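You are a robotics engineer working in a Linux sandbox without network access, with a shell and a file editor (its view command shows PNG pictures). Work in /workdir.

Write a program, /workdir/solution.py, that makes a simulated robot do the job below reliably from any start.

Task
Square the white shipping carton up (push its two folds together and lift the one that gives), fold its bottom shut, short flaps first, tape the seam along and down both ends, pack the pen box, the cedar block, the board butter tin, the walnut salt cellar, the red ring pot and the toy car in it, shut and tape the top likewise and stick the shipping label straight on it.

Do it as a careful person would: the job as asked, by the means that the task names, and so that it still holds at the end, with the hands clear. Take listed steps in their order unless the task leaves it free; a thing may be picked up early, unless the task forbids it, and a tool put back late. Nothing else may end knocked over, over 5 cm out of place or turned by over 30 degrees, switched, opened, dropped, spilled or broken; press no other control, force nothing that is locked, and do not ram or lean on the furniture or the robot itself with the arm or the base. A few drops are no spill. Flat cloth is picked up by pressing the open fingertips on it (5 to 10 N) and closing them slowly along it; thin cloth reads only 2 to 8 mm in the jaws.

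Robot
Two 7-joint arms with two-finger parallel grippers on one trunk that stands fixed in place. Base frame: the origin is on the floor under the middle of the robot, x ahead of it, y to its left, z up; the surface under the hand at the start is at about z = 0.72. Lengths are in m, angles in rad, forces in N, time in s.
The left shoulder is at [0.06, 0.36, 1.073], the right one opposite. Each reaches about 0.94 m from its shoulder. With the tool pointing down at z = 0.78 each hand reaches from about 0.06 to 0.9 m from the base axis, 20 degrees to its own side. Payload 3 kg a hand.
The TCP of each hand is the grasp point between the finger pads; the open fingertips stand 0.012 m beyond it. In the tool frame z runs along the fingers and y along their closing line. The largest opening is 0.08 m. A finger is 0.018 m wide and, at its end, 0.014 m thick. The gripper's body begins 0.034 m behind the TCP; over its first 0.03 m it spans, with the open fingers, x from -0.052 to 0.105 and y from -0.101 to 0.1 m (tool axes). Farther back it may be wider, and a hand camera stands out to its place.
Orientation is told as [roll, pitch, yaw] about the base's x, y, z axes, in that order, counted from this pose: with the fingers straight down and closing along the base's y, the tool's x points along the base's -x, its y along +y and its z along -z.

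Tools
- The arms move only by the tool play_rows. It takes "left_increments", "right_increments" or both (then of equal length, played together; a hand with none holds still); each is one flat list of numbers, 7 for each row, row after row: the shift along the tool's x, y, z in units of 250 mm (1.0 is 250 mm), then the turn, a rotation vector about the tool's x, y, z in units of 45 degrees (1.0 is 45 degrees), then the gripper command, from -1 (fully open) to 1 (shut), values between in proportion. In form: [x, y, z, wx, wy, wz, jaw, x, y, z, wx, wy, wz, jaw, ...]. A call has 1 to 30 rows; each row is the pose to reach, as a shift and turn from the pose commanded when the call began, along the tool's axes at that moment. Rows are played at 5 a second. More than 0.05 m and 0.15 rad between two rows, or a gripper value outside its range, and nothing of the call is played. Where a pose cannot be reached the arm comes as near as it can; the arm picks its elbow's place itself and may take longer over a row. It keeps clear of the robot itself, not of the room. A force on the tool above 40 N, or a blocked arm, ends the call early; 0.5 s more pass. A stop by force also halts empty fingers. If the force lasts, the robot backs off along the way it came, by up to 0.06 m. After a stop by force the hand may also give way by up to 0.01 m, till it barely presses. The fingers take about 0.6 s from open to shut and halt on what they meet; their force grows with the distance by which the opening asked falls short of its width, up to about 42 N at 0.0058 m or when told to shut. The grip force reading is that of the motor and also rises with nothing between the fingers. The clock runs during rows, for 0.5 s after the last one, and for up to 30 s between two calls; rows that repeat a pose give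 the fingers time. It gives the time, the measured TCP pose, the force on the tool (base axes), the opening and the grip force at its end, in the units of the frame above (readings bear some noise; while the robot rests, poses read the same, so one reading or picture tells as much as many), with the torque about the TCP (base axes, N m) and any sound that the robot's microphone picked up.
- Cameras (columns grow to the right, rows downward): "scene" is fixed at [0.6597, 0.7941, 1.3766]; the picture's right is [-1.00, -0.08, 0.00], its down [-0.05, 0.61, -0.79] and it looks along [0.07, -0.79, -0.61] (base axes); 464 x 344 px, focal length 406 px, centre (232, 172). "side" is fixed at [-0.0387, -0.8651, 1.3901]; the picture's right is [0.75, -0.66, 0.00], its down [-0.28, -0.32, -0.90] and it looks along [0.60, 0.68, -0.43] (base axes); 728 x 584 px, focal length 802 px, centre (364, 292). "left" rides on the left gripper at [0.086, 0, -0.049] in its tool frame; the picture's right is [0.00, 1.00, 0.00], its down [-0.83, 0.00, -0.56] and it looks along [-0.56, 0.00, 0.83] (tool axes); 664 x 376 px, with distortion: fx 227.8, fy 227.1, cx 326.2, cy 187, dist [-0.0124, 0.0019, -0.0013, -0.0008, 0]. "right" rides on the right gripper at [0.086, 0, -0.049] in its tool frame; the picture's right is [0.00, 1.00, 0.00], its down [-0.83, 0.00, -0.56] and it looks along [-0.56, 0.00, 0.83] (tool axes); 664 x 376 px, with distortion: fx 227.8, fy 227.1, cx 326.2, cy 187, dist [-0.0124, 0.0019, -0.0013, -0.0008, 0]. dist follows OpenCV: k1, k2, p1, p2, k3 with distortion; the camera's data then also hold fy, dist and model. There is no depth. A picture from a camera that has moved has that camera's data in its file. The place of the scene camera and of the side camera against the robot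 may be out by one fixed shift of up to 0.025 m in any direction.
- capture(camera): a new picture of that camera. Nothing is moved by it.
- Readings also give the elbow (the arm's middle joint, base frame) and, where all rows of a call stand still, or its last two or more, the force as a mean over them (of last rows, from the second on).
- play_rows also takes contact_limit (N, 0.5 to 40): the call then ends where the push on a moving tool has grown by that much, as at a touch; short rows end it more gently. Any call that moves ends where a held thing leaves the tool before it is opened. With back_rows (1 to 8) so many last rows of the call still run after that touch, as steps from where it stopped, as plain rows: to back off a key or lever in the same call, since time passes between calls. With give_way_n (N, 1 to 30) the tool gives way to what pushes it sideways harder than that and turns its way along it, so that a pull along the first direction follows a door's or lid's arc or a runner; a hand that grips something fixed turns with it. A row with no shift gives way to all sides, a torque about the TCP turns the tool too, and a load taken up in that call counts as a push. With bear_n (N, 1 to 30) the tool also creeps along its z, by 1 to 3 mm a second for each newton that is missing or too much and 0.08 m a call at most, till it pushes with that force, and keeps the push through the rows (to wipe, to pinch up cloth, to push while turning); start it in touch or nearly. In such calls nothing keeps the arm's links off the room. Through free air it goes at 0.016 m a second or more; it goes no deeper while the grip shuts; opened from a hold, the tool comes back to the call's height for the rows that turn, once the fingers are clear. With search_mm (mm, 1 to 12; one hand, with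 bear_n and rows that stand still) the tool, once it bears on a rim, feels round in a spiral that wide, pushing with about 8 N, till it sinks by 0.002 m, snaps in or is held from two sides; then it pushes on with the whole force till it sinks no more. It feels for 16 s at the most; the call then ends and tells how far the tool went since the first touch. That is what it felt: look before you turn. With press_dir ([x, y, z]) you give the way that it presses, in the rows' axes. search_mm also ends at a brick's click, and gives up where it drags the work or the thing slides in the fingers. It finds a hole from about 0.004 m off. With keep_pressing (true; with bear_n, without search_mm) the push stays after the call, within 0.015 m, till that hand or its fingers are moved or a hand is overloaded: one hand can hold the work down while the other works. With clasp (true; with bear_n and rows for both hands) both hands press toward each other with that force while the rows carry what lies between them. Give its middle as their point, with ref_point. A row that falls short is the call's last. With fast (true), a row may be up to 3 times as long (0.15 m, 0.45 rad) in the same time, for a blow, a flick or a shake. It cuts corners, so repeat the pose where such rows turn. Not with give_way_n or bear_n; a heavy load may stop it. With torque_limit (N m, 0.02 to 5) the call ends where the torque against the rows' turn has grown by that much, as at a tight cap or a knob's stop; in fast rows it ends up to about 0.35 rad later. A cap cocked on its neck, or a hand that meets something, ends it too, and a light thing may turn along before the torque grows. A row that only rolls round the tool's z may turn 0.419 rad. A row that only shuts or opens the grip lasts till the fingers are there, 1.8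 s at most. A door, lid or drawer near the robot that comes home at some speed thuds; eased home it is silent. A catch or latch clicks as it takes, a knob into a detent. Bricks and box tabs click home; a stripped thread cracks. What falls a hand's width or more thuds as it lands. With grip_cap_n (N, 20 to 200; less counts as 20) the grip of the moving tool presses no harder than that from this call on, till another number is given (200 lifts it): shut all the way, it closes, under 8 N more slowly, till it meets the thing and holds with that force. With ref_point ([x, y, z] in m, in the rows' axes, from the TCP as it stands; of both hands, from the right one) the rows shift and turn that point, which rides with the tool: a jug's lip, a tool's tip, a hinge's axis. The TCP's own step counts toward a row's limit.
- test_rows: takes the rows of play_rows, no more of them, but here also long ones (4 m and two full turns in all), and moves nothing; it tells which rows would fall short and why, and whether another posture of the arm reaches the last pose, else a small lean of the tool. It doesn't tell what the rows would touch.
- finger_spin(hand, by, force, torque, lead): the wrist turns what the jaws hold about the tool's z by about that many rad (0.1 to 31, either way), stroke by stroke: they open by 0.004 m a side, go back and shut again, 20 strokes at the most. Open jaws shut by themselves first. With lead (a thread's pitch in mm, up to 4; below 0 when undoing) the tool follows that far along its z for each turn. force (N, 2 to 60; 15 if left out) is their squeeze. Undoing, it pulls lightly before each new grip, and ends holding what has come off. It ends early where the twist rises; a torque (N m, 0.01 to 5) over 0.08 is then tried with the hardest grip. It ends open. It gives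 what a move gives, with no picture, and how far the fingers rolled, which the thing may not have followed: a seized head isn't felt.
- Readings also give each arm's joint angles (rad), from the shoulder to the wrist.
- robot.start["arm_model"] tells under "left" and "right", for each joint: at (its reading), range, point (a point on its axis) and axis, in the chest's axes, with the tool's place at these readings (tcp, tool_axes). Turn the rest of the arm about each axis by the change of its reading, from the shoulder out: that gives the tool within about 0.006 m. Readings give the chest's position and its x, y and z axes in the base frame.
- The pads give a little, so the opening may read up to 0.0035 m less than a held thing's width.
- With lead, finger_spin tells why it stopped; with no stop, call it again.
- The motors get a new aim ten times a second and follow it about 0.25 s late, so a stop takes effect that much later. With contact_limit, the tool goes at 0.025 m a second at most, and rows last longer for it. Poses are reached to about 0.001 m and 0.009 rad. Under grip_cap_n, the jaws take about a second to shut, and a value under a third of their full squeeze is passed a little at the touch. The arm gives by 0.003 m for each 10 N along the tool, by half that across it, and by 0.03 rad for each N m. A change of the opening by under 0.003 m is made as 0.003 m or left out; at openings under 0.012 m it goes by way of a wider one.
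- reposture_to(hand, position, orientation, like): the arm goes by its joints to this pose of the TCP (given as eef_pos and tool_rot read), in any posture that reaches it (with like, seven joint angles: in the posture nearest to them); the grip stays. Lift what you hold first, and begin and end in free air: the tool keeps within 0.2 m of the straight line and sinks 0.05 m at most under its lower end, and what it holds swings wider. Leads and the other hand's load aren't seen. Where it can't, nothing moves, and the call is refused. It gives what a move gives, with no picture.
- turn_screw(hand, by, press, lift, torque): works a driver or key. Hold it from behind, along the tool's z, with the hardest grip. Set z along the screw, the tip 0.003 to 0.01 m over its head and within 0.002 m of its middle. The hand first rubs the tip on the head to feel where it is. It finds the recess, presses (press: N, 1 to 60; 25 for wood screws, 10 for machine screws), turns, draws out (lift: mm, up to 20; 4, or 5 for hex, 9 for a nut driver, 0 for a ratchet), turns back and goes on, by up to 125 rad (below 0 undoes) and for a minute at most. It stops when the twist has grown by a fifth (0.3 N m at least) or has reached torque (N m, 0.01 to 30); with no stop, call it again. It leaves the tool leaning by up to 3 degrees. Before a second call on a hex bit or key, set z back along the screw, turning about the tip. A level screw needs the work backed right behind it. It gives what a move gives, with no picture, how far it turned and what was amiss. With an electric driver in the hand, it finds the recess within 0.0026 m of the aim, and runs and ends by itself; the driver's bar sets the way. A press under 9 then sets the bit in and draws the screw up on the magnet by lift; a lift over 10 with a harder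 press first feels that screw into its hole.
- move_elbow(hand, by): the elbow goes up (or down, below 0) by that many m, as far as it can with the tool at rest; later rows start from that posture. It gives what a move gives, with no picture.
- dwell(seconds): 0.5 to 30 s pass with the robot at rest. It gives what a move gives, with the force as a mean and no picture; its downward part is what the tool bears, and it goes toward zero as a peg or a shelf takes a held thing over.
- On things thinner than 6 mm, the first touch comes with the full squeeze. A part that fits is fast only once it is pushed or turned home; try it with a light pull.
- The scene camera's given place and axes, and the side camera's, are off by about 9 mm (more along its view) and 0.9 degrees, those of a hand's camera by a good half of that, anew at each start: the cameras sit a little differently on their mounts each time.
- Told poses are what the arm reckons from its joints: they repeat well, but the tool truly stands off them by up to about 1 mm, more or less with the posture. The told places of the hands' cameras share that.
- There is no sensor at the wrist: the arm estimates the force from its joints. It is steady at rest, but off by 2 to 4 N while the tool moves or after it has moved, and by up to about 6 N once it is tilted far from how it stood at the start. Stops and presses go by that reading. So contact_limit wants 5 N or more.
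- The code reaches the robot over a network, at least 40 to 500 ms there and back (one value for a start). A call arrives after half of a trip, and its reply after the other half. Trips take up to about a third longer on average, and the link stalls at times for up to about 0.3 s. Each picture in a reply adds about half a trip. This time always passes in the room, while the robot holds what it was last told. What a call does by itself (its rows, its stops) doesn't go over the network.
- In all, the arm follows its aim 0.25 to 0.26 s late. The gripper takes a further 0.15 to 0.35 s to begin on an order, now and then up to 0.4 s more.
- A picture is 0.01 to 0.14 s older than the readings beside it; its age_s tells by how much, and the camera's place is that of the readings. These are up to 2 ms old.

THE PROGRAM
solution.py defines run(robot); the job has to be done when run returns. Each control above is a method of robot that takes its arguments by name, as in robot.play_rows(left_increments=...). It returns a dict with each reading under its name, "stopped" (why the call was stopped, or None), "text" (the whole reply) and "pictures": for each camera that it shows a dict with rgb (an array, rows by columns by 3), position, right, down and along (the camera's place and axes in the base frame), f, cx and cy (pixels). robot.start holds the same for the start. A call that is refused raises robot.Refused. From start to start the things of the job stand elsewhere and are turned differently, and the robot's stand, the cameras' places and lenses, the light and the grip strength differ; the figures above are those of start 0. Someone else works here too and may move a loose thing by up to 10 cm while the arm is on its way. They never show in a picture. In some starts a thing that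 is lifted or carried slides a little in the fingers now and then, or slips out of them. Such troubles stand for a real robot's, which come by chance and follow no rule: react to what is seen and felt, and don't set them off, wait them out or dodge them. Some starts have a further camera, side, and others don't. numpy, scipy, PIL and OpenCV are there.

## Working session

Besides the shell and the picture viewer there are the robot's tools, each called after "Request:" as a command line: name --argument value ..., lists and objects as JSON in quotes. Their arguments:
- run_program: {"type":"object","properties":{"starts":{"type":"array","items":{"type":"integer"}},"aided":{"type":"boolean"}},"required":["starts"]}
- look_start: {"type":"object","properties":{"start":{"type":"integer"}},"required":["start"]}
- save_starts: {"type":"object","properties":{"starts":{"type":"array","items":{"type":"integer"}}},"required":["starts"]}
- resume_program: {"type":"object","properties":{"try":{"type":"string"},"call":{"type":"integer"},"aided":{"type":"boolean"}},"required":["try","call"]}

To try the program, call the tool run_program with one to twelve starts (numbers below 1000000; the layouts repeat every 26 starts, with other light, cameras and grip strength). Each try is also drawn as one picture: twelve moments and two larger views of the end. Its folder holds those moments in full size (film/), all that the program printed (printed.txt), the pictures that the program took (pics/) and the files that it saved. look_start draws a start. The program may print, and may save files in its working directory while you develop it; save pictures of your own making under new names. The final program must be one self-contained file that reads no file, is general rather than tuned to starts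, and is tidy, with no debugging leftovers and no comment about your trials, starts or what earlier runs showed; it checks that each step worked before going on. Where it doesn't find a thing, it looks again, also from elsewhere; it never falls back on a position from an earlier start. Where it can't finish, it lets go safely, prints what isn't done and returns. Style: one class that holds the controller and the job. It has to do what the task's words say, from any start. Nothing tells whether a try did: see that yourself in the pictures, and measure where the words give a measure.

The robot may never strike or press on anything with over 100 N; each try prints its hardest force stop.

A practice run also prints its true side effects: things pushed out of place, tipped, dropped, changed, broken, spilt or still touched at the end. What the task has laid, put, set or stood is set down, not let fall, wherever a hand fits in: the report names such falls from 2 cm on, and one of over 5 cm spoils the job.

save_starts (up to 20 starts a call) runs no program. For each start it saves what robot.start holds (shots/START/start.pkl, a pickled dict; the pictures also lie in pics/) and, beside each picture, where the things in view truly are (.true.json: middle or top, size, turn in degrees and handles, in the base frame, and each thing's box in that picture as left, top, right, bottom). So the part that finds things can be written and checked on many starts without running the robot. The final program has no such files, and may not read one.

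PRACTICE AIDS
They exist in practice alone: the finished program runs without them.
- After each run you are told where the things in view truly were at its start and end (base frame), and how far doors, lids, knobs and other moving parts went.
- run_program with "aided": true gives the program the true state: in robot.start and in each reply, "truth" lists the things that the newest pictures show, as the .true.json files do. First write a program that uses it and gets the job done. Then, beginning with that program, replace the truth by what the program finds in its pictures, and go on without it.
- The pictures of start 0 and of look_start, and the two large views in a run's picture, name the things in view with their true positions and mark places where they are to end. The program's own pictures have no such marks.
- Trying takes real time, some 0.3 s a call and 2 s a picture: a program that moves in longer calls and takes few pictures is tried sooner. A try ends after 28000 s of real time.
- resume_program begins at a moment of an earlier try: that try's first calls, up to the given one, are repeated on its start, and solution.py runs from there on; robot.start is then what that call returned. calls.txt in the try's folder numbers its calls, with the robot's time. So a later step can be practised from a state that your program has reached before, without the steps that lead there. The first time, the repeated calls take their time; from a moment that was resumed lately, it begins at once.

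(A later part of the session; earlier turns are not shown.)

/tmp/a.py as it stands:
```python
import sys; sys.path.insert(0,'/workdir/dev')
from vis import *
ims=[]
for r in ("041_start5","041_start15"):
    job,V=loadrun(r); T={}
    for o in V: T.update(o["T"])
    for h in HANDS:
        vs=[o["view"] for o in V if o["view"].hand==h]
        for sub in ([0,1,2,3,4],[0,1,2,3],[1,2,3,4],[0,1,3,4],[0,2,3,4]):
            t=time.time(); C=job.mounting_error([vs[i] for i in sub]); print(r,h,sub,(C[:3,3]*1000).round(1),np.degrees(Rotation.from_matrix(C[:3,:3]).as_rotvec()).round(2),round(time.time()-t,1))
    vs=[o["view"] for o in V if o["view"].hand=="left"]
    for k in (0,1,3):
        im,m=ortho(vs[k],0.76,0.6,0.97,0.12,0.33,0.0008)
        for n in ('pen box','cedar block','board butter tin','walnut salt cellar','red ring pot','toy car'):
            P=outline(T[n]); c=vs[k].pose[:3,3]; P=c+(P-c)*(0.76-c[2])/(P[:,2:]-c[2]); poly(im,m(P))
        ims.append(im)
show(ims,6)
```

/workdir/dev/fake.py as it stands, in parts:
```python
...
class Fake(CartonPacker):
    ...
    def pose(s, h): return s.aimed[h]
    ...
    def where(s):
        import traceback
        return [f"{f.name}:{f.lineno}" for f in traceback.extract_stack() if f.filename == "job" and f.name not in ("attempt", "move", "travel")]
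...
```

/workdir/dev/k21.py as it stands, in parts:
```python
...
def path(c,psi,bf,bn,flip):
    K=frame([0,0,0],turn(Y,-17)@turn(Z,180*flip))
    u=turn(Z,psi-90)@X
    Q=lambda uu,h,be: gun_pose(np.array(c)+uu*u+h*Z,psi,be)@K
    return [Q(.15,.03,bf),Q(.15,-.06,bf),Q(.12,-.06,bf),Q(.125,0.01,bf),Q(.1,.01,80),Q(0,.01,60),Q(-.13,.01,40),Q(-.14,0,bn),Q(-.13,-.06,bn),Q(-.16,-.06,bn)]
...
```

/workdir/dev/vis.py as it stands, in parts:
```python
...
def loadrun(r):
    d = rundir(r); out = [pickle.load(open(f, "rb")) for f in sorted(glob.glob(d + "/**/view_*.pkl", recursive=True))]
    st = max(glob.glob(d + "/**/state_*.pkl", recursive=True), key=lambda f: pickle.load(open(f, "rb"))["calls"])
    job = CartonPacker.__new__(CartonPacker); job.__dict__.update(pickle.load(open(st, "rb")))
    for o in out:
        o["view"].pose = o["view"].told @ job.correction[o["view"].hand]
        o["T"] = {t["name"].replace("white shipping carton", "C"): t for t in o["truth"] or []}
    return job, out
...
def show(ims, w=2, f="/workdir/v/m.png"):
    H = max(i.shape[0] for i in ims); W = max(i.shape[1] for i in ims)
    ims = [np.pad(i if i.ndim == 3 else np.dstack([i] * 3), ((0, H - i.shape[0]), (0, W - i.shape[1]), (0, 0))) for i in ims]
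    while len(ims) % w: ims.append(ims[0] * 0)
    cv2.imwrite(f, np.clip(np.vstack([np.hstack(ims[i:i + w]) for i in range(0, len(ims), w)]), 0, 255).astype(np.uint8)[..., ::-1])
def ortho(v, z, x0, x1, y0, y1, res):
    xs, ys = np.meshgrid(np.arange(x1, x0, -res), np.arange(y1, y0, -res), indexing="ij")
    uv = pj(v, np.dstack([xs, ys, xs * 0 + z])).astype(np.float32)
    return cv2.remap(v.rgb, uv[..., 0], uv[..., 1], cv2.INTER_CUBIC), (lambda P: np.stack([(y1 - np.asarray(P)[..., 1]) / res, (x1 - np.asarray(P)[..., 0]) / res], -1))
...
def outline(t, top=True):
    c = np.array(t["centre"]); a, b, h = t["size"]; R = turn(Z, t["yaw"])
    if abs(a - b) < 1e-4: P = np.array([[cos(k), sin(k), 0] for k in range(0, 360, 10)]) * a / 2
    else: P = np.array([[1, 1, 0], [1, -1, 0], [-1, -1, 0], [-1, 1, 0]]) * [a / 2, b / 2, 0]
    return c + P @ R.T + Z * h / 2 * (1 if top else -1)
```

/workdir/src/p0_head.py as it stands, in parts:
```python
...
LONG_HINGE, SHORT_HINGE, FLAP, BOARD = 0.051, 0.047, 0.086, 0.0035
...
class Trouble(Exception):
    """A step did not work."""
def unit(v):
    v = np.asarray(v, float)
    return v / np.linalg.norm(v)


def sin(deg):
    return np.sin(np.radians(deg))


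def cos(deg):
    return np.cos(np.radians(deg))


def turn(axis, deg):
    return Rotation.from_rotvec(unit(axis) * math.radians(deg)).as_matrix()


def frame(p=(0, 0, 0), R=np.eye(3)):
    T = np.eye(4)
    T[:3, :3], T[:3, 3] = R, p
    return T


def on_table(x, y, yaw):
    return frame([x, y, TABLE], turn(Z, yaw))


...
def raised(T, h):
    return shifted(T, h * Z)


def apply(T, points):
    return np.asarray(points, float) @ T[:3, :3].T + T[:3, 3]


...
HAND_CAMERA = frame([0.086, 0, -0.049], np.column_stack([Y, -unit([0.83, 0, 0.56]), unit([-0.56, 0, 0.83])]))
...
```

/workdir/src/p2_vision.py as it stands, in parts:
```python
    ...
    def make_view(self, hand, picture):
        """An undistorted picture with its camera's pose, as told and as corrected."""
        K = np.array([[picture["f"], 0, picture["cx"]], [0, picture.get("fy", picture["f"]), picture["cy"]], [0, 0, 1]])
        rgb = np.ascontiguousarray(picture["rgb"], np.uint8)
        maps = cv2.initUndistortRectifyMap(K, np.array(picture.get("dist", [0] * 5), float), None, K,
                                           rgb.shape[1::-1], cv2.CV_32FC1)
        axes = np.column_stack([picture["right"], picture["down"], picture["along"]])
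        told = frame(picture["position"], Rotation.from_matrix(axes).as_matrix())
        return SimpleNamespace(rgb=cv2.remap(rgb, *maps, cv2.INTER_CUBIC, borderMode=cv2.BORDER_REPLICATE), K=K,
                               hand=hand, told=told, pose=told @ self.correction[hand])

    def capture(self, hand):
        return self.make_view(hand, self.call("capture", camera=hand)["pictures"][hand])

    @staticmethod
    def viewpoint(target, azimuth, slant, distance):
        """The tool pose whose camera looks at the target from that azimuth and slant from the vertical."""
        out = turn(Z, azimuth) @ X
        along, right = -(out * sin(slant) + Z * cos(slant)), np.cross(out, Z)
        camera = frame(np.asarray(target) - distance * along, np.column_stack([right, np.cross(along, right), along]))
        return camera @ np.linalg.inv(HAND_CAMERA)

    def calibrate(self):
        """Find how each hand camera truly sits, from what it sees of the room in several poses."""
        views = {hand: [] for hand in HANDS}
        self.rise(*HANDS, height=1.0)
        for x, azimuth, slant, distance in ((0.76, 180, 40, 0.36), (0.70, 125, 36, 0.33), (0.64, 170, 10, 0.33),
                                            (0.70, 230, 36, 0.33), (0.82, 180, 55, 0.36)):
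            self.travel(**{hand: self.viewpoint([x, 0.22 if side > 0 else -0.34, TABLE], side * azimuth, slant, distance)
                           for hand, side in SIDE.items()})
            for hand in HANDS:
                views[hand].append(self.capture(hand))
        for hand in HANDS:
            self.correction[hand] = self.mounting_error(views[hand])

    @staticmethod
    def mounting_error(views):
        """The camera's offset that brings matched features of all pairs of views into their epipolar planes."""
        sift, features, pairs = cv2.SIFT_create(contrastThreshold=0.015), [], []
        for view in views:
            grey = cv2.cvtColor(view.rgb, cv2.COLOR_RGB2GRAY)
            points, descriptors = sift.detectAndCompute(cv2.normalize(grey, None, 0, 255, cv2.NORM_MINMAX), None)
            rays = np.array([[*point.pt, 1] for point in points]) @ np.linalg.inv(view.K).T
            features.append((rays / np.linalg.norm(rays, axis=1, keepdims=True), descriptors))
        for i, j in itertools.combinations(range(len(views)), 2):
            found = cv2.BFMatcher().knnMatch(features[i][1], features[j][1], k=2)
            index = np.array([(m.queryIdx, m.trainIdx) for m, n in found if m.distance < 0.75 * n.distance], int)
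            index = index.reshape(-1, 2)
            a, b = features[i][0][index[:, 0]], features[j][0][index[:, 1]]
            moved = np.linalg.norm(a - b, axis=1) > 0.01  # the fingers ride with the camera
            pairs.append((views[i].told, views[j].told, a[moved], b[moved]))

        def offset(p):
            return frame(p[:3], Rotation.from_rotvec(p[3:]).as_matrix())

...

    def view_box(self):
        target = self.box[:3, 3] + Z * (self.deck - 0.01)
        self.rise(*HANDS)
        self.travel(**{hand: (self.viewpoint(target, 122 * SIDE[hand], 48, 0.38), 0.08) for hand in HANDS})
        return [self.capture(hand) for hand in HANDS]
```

View /workdir/v/m.png

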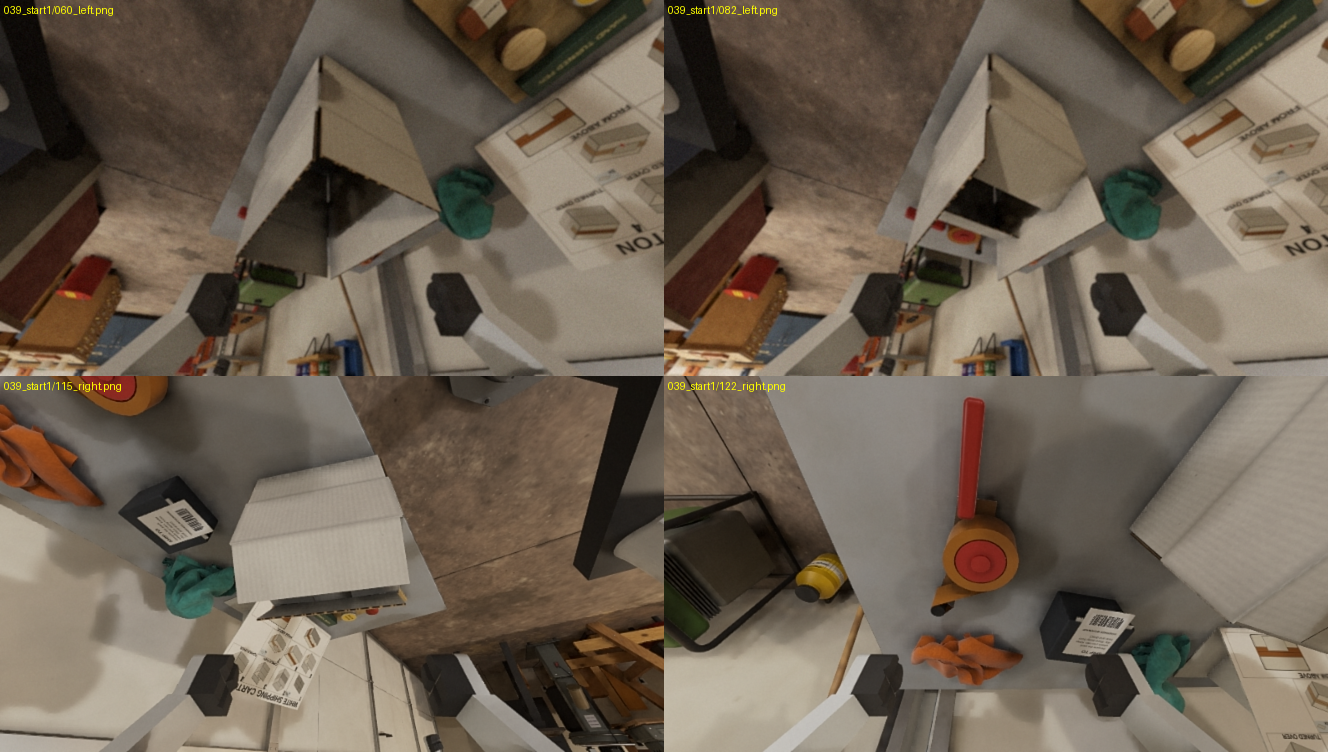

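```bash
cd /workdir/src; python3 - <<'E'
s=open('p2_vision.py').read()
a=s.index('    @staticmethod\n    def mounting_error'); b=s.index('    def view_box')
s=s[:a]+'''    @staticmethod
    def mounting_error(views):
        """The camera's offset that brings the features matched between views into their epipolar planes."""
        sift, features = cv2.SIFT_create(4000, 4, 0.008, 14, 1.3, enable_precise_upscale=True), []
        for view in views:
            grey = cv2.createCLAHE(2.0, (6, 4)).apply(cv2.cvtColor(view.rgb, cv2.COLOR_RGB2GRAY))
            points, looks = sift.detectAndCompute(grey, None)
            rays = np.array([[*point.pt, 1] for point in points]) @ np.linalg.inv(view.K).T
            features.append((rays / np.linalg.norm(rays, axis=1, keepdims=True), np.sqrt(looks / looks.sum(1)[:, None])))

        def rays_of(p, i, j):
            offset = frame(p[:3], Rotation.from_rotvec(p[3:]).as_matrix())
            A, B = views[i].told @ offset, views[j].told @ offset
            return features[i][0] @ A[:3, :3].T, features[j][0] @ B[:3, :3].T, unit(B[:3, 3] - A[:3, 3])

        def match(p, i, j, band):
            a, b, base = rays_of(p, i, j)
            normals = np.cross(base, a)
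            possible = np.abs(normals @ b.T) < band * np.linalg.norm(normals, axis=1)[:, None]
            possible &= (a @ base)[:, None] > (b @ base)[None]
            possible &= features[i][0] @ features[j][0].T < 0.9999  # the fingers ride with the camera
            cost = np.where(possible, 1 - features[i][1] @ features[j][1].T, 1)
            best, two = cost.argmin(1), np.partition(cost, 1, axis=1)[:, :2]
            sure = (two[:, 0] < 0.55 * two[:, 1]) & (two[:, 0] < 0.09) & (cost.argmin(0)[best] == np.arange(len(a)))
            return i, j, np.flatnonzero(sure), best[sure]

        def misses(p, matches):
            parts = []
            for i, j, first, second in matches:
                a, b, base = rays_of(p, i, j)
                na, nb = np.cross(base, a[first]), np.cross(base, b[second])
                parts.append(np.sum(na * b[second], 1) / np.sqrt(np.sum(na ** 2 + nb ** 2, 1)))
            return np.concatenate(parts) * views[0].K[0, 0]

        p = np.zeros(6)
        for band, scale in ((0.08, 2.0), (0.025, 0.6), (0.015, 0.35)):
            matches = [match(p, i, j, band) for i, j in itertools.combinations(range(len(views)), 2)]
            p = least_squares(lambda q: np.r_[misses(q, matches), 20 * q], p, loss="cauchy", f_scale=scale,
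                              x_scale=0.01).x
        print(np.sum(np.abs(misses(p, matches)) < 1), len(misses(p, matches)), np.median(np.abs(misses(p, matches))).round(2), end=" ")
        if np.sum(np.abs(misses(p, matches)) < 1) < 60:
            raise Trouble("a hand camera sees too little to be calibrated")
        return frame(p[:3], Rotation.from_rotvec(p[3:]).as_matrix())

'''+s[b:]
open('p2_vision.py','w').write(s)
E
cd ..; sed -i 's/^    vs=\[o\["view"\] for o in V if o\["view"\].hand=="left"\]/&; C=job.mounting_error(vs); [setattr(v,"pose",v.told@C) for v in vs]/' /tmp/a.py; python3 /tmp/a.py
```

```text
743 940 0.35 041_start5 left [0, 1, 2, 3, 4] [-4.1 -0.8  3.9] [ 0.13  0.54 -0.03] 5.5
468 586 0.31 041_start5 left [0, 1, 2, 3] [-3.9 -0.7  3.7] [0.14 0.5  0.03] 3.4
347 443 0.32 041_start5 left [1, 2, 3, 4] [-4.3 -0.5  4.9] [ 0.11  0.56 -0.07] 3.3
377 502 0.43 041_start5 left [0, 1, 3, 4] [-4.5 -0.1  3.4] [ 0.2   0.66 -0.23] 3.4
539 668 0.33 041_start5 left [0, 2, 3, 4] [-4.4 -0.3  5.4] [ 0.11  0.55 -0.04] 3.2
716 963 0.36 041_start5 right [0, 1, 2, 3, 4] [-2.9  4.3 -1. ] [0.51 0.56 0.02] 5.4
410 548 0.37 041_start5 right [0, 1, 2, 3] [-3.1  4.1  0.8] [ 0.48  0.59 -0.04] 3.5
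347 468 0.38 041_start5 right [1, 2, 3, 4] [-3.2  2.2 -2.1] [0.42 0.57 0.04] 3.2
396 542 0.38 041_start5 right [0, 1, 3, 4] [-3.6  6.1 -2.6] [0.76 0.55 0.14] 3.5
509 669 0.31 041_start5 right [0, 2, 3, 4] [-2.5  4.6 -0.1] [0.48 0.54 0.04] 3.1
743 940 0.35 1177 1476 0.36 041_start15 left [0, 1, 2, 3, 4] [1.4 4.4 9. ] [-0.07 -0.05 -0.22] 5.0
699 852 0.28 041_start15 left [0, 1, 2, 3] [1.9 4.7 9.6] [-0.06 -0.17 -0.03] 3.0
519 639 0.3 041_start15 left [1, 2, 3, 4] [1.2 3.8 8.7] [-0.1  -0.04 -0.23] 3.1
652 852 0.4 041_start15 left [0, 1, 3, 4] [-0.3  4.2  8.5] [-0.03  0.31 -0.73] 3.4
860 1061 0.38 041_start15 left [0, 2, 3, 4] [-0.5  8.7 14.3] [-0.11  0.01 -0.31] 3.3
366 546 0.59 041_start15 right [0, 1, 2, 3, 4] [ 0.3 -2.9 -1.1] [-0.73  0.16 -0.07] 5.6
164 267 0.77 041_start15 right [0, 1, 2, 3] [  2.8  -0.2 -12.1] [-0.49  0.18 -0.37] 3.8
146 228 0.72 041_start15 right [1, 2, 3, 4] [1.4 1.2 5.7] [-0.8   0.03 -0.08] 3.5
266 371 0.6 041_start15 right [0, 1, 3, 4] [ 5.7 -4.4 -3.5] [-0.32 -0.42  0.18] 3.4
278 416 0.63 041_start15 right [0, 2, 3, 4] [2.1 3.5 7. ] [-0.85  0.17 -0.07] 3.5
1177 1476 0.36 
```

View /workdir/v/m.png

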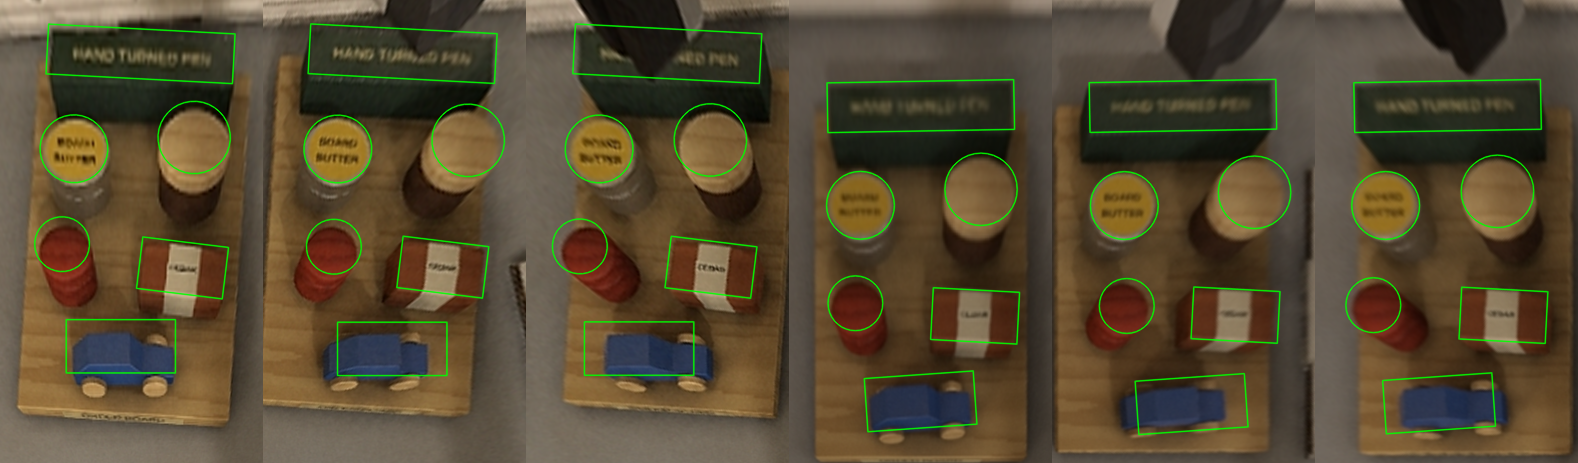

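```bash
cd /workdir; cat > /tmp/a.py <<'E'
import sys; sys.path.insert(0,'/workdir/dev')
from vis import *
job,V=loadrun("041_start5")
T={}
for o in V: T.update(o["T"])
t=T["C"]; F=on_table(*t["centre"][:2],t["yaw"]+90)
vs=[o["view"] for o in V]
ims=[]
for k in (0,1):
    im,m=ortho(vs[k],0.73,0.5,0.92,-0.4,0.13,0.0008)
    for y0,y1,h,z0,z1 in ((.12,-.05,.133,.007,.013),(-.05,-.29,.137,.013,.013)):
        P=apply(F,[[h,y0,z0],[-h,y0,z0],[-h,y1,z1],[h,y1,z1]]); c=vs[k].pose[:3,3]; P=c+(P-c)*(0.73-c[2])/(P[:,2:]-c[2])
        for p in m(P): cv2.circle(im,(int(p[0]),int(p[1])),2,(0,255,0),-1)
    ims.append(im)
show(ims,2)
E
python3 /tmp/a.py
```

```text
(no output)
```

View /workdir/v/m.png

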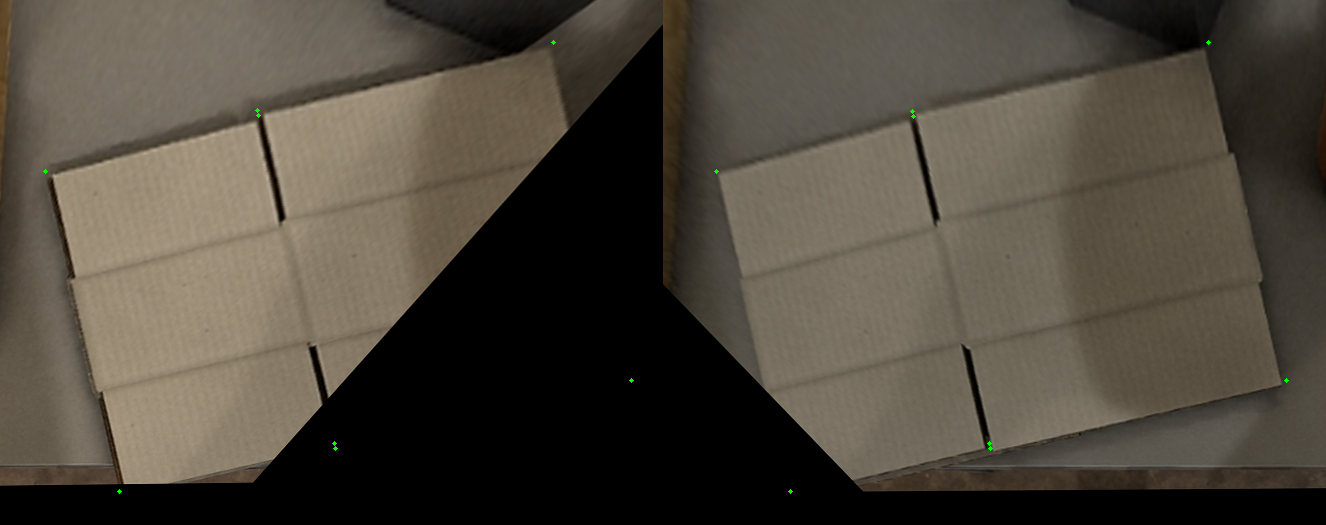

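```bash
cd /workdir/src; cat > p2b_fit.py <<'E'
    # ------------------------------------------------------------------ fitting outlines to pictures
    # An outline is a function of parameters (x, y, heading, ...) and of the camera's place. It gives points on a
    # thing's edges, the edges' directions, the directions into their faces and which points are in sight.

    @staticmethod
    def project(view, points):
        local = (points - view.pose[:3, 3]) @ view.pose[:3, :3]
        return (local / np.maximum(local[..., 2:], 1e-3)) @ view.K.T[:, :2]

    @staticmethod
    def sample(image, pixels):
        """The image at these pixels, zero outside it."""
        flat = pixels.reshape(-1, 2).astype(np.float32)
        flat = np.pad(flat, ((0, -len(flat) % 4096), (0, 0))).reshape(-1, 4096, 2)
        values = cv2.remap(image, flat[..., 0], flat[..., 1], cv2.INTER_LINEAR)
        return values.reshape(-1, *image.shape[2:])[:pixels.size // 2].reshape(pixels.shape[:-1] + image.shape[2:])

    @staticmethod
    def slopes(view, blur):
        """Gradients of brightness and of two colour contrasts, across and down the picture."""
        if blur not in view.slopes:
            r, g, b = np.log(view.rgb.astype(np.float32) + 12).transpose(2, 0, 1)
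            tones = cv2.GaussianBlur(np.dstack([(r + g + b) / 3, 1.5 * (r - b), 1.5 * (r - g)]), (0, 0), blur)
            view.slopes[blur] = [cv2.Sobel(tones, -1, dx, 1 - dx) * view.clear[..., None] * (0.3 + 0.25 * blur) / 2
                                 for dx in (1, 0)]
        return view.slopes[blur]

    def normals(self, view, points, along, inward):
        """Pixels of edge points, and the edges' outward normals in the picture."""
        pixels = self.project(view, points)
        normal = (self.project(view, points + 0.001 * along) - pixels)[..., ::-1] * [1, -1]
        normal /= np.linalg.norm(normal, axis=-1, keepdims=True) + 1e-9
        inside = np.sum((self.project(view, points + 0.001 * inward) - pixels) * normal, -1, keepdims=True)
        return pixels, np.where(inside > 0, -normal, normal)

    def contrast(self, view, blur, pixels, normal):
        """How plain an edge with that normal is at these pixels; one that is brighter inside counts more."""
        gx, gy = (self.sample(slope, pixels) for slope in self.slopes(view, blur))
        across = gx * normal[..., :1] + gy * normal[..., 1:]
        along = gx * normal[..., 1:] - gy * normal[..., :1]
        across[..., 0] *= np.where(across[..., 0] > 0, 0.6, 1)
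        return np.maximum(np.linalg.norm(across, axis=-1) - np.linalg.norm(along, axis=-1), 0)

    def in_sight(self, view, outline, p):
        points, along, inward, visible = outline(p, view.pose[:3, 3])
        index = np.flatnonzero(visible & (self.sample(view.clear, self.project(view, points)) > 0.99))
        return index, points[index], along[index], inward[index]

    def search(self, views, outline, p, shift, swing, step=0.004):
        """The best of all shifts and turns of an outline on the table, as parameters."""
        moves = np.array(list(itertools.product(np.arange(-shift, shift + step / 2, step), repeat=2)))
        turns = np.arange(-swing, swing + 1, 2.0)
        scores, middle = np.zeros((len(turns), len(moves))), np.r_[p[:2], 0]
        for view in views:
            edges = self.in_sight(view, outline, p)[1:]
            points, along, inward = (part[::1 + len(part) // 130] for part in edges)
            for k, angle in enumerate(turns):
                R = turn(Z, angle)
                turned = (points - middle) @ R.T + middle
                normal = self.normals(view, turned, along @ R.T, inward @ R.T)[1]
                pixels = self.project(view, turned + np.pad(moves, ((0, 0), (0, 1)))[:, None]).astype(np.float32)
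                scores[k] += np.tanh(self.contrast(view, 1.8, pixels, normal.astype(np.float32)) / 0.12).sum(1)
        k, m = np.unravel_index(scores.argmax(), scores.shape)
        return np.r_[p[:2] + moves[m], p[2] + turns[k], p[3:]]

    def scan(self, views, outline, p, index, values):
        """The parameters with the best of these values in one place."""
        def score(value):
            total = 0
            for view in views:
                edges = self.in_sight(view, outline, np.r_[p[:index], value, p[index + 1:]])[1:]
                total += np.sum(np.tanh(self.contrast(view, 1.2, *self.normals(view, *edges)) / 0.12) - 0.35)
            return total

        return np.r_[p[:index], max(values, key=score), p[index + 1:]]

    def snap(self, view, outline, p, reach):
        """For each edge point in sight: the nearest plain edge in the picture, its normal and a weight."""
        index, *edges = self.in_sight(view, outline, p)
        pixels, normal = self.normals(view, *edges)
        steps = np.arange(-reach, reach + 0.1, 0.25)
        probes = (pixels[:, None, None] + steps[:, None, None] * normal[:, None, None]
                  + np.array([-2.0, 0, 2])[:, None] * (normal[:, None, None, ::-1] * [1, -1]))
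        strength = self.contrast(view, 0.8, probes, normal[:, None, None]).mean(2)
        best = (strength * (1 - 0.5 * (steps / reach) ** 2)).argmax(1)
        weight = np.tanh(strength[np.arange(len(best)), best] / 0.1) * (np.abs(steps[best]) < reach - 0.2)
        return index, pixels + steps[best, None] * normal, normal, weight

    def misses(self, view, outline, p, snapped):
        index, targets, normal, weight = snapped
        return weight * np.sum((self.project(view, outline(p, view.pose[:3, 3])[0][index]) - targets) * normal, 1)

    def refine(self, views, outline, p, slack):
        """Pull an outline onto the pictures' edges. Returns its parameters and the share of it that was seen."""
        for reach in (4, 3, 2, 2):
            snapped, start = [self.snap(view, outline, p, reach) for view in views], p
            p = least_squares(lambda q: np.concatenate([self.misses(view, outline, q, edges) for view, edges
                                                        in zip(views, snapped)] + [(q - start) / slack]),
                              p, loss="soft_l1", f_scale=0.4, x_scale=slack, max_nfev=8).x
        seen = [(edges[3] > 0.4) & (np.abs(self.misses(view, outline, p, edges)) < edges[3])
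                for view, edges in zip(views, snapped)]
        return p, np.concatenate(seen).sum() / max(sum(map(len, seen)), 20)

    # ------------------------------------------------------------------ seeing the carton

    @staticmethod
    def carton_outline(T, shear, upper, lower, eye):
        """The edges of the carton's twelve panels; the flap angles follow the order of WALLS."""
        side = 0.085 * np.array([cos(shear), sin(shear), 0])
        corners = [-0.12 * X - side, 0.12 * X - side, 0.12 * X + side, -0.12 * X + side]
        panels, drawn = [], []
        for k in range(4):
            span, hinge = corners[(k + 1) % 4] - corners[k], (SHORT_HINGE if k % 2 else LONG_HINGE) * Z
            way = unit(span)
            out = np.array([way[1], -way[0], 0])
            start = corners[k] + out * BOARD / 2
            panels.append([start - hinge, span, 2 * hinge])
            drawn.append([lower > 25, upper[k] > 25, abs(shear - 90) < 70 or k % 2 == 0, abs(shear - 90) < 70 or k % 2 == 1])
            for up, angle in ((1, upper[k]), (-1, lower)):
                panels.append([start + up * hinge + 0.003 * way, span - 0.006 * way,
                               FLAP * (up * Z * cos(angle) - out * sin(angle))])
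                drawn.append([False, True, True, True])
        origin, a, b = (np.array(panels) @ T[:3, :3].T).transpose(1, 0, 2)
        origin = origin + T[:3, 3]
        normal = np.cross(a, b)
        normal /= np.linalg.norm(normal, axis=1, keepdims=True)
        height = np.sum((eye - origin) * normal, 1)
        face = origin + normal * np.sign(height)[:, None] * BOARD / 2
        long, short = np.linspace(0.06, 0.94, 12), np.linspace(0.12, 0.88, 6)
        s = np.r_[long, long, 0 * short, 0 * short + 1]
        t = np.r_[0 * long, 0 * long + 1, short, short]
        edge = np.repeat(range(4), [12, 12, 6, 6])
        points = (face[:, None] + s[:, None] * a[:, None] + t[:, None] * b[:, None]).reshape(-1, 3)
        along = np.stack([a, a, b, b], 1)[:, edge].reshape(-1, 3)
        inward = np.stack([b, -b, a, -a], 1)[:, edge].reshape(-1, 3)
        rays = points - eye
        with np.errstate(divide="ignore", invalid="ignore"):
            depth = -height / (rays @ normal.T)
            hits = eye + depth[..., None] * rays[:, None] - origin
        hidden = (depth > 0) & (depth < 0.999) & (np.repeat(range(12), len(s))[:, None] != np.arange(12))
        for axis in (a, b):
            hidden &= np.abs(np.sum(hits * axis, 2) / np.sum(axis * axis, 1) - 0.5) < 0.53
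        facing = np.abs(height) > 0.12 * np.linalg.norm(eye - origin, axis=1)
        visible = (np.array(drawn)[:, edge] & facing[:, None]).ravel() & ~hidden.any(1)
        return points, along, inward, visible

    def lying_outline(self, p, eye):
        """The carton on its lowest wall: that wall's middle and heading, and how far the tube is open."""
        middle = [0, -0.085 * cos(p[3]), BOARD + 0.085 * sin(p[3])]
        T = on_table(*p[:3]) @ frame(middle, np.column_stack([-Y, Z, -X]))
        return self.carton_outline(T, p[3], [0] * 4, 0, eye)

    def standing_outline(self, p, eye):
        """The standing box: its middle and heading, its corner angle and its four upper flaps."""
        T = raised(on_table(*p[:3]), self.deck - LONG_HINGE)
        return self.carton_outline(T, p[3], p[4:], 0 if self.deck > 0.15 else 90, eye)

E
python3 - <<'E'
s=open('p2_vision.py').read()
s=s.replace('''hand=hand, told=told, pose=told @ self.correction[hand])''','''hand=hand, told=told, pose=told @ self.correction[hand], slopes={},
                               clear=self.clear_part(K, rgb.shape[:2]))''')
s=s.replace('''    def capture(self, hand):''','''    @staticmethod
    def clear_part(K, shape):
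        """1 where neither the open fingers nor the border spoil a hand camera's picture."""
        clear = np.pad(np.ones((shape[0] - 8, shape[1] - 8), np.float32), 4)
        for side in (1, -1):
            corners = [[x, side * y, z] for z, wide, thick in ((0.016, 0.014, 0.059), (-0.03, 0.02, 0.072))
                       for x in (-wide, wide) for y in (0.035, thick)]
            local = apply(np.linalg.inv(HAND_CAMERA), corners)
            cv2.fillConvexPoly(clear, cv2.convexHull(((local / local[:, 2:]) @ K.T)[:, :2].astype(np.int32)), 0)
        return clear

    def capture(self, hand):''')
open('p2_vision.py','w').write(s)
s=open('../dev/vis.py').read()
s=s.replace('''        o["T"] =''','''        o["view"].slopes = {}; o["view"].clear = job.clear_part(o["view"].K, o["view"].rgb.shape[:2])
        o["T"] =''')
s+='''def draw(job, v, outline, p, scale=1, snap=True):
    im = cv2.resize((v.rgb * (0.6 + 0.4 * v.clear[..., None]) * 1.3).clip(0, 255).astype(np.uint8), None, fx=scale, fy=scale, interpolation=cv2.INTER_CUBIC)
    e = job.snap(v, outline, p, 2); uv = job.project(v, outline(p, v.pose[:3, 3])[0][e[0]]); m = job.misses(v, outline, p, e)
    for q, w, d in zip(uv, e[3], m):
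        cv2.circle(im, tuple(np.round(((q + .5) * scale - .5) * 16).astype(int).tolist()), 16, (0, 255, 0) if w > .4 and abs(d) < w else (255, 0, 0), -1, cv2.LINE_AA, 4)
    return im
'''
open('../dev/vis.py','w').write(s)
E
cd ..; mv src/p2b_fit.py src/p2z_fit.py; cat > /tmp/a.py <<'E'
import sys; sys.path.insert(0,'/workdir/dev')
from vis import *
ims=[]
for r in ("041_start5","041_start15"):
    job,V=loadrun(r); T={}
    for o in V: T.update(o["T"])
    t=T["C"]; print(t["centre"],t["yaw"]+90)
    vs=[o["view"] for o in V]
    t0=time.time(); p=job.search(vs[:2],job.lying_outline,np.array([.71,-.04,0,2.]),0.1,24); print(p,time.time()-t0)
    sl=np.array([.005,.005,2,.5])
    t0=time.time(); p,q=job.refine(vs,job.lying_outline,p,sl); print(p,q,time.time()-t0)
    for v in vs: print(v.hand,*job.refine([v],job.lying_outline,p,sl))
    ims+=[draw(job,vs[k],job.lying_outline,p) for k in ((2,3) if r=="041_start5" else (1,7))]
show(ims,2)
E
python3 /tmp/a.py
```

```text
[0.683, -0.055, 0.722] 13.0
[ 0.682 -0.056 12.     2.   ] 1.4787263870239258
[ 0.6812 -0.0548 12.9522  2.0833] 0.8988439306358381 0.7231605052947998
left [ 0.6821 -0.0563 12.9644  1.6809] 1.0
right [ 0.6808 -0.054  12.9457  1.9452] 1.0
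left [ 0.6815 -0.054  13.2092  1.8718] 0.9855072463768116
right [ 0.682  -0.0564 12.9532  2.0734] 0.978021978021978
left [ 0.6817 -0.0558 13.3766  1.8817] 0.9591836734693877
right [ 0.6809 -0.0543 12.9849  2.2259] 0.9886363636363636
left [ 0.6813 -0.0569 12.9739  1.6093] 1.0
right [ 0.681  -0.0524 12.9647  1.9577] 1.0
left [ 0.6803 -0.0555 13.2193  1.958 ] 1.0
right [ 0.6812 -0.0542 12.8901  2.0366] 1.0
[0.74, -0.035, 0.722] 0.0
[ 0.742 -0.036  0.     2.   ] 1.280834436416626
[ 0.7425 -0.0358  0.1528  1.4932] 0.7802929427430093 0.6895067691802979
left [ 0.7418 -0.0337 -0.0441  1.8889] 1.0
right [ 0.7441 -0.0374 -0.1654  1.7838] 1.0
left [ 0.7413 -0.032   0.0957  2.2041] 0.9420289855072463
right [ 0.743  -0.0371 -0.032   1.5496] 1.0
left [ 0.7415 -0.0334 -0.0513  1.8796] 0.8947368421052632
right [ 0.7426 -0.0381 -0.1756  1.6566] 0.927710843373494
left [ 0.7417 -0.0328  0.0181  1.5684] 1.0
right [ 0.7429 -0.0375 -0.0543  1.5213] 1.0
left [ 0.7422 -0.0332  0.1519  2.2122] 1.0
right [ 0.7443 -0.0369 -0.1698  1.8742] 0.967741935483871
```

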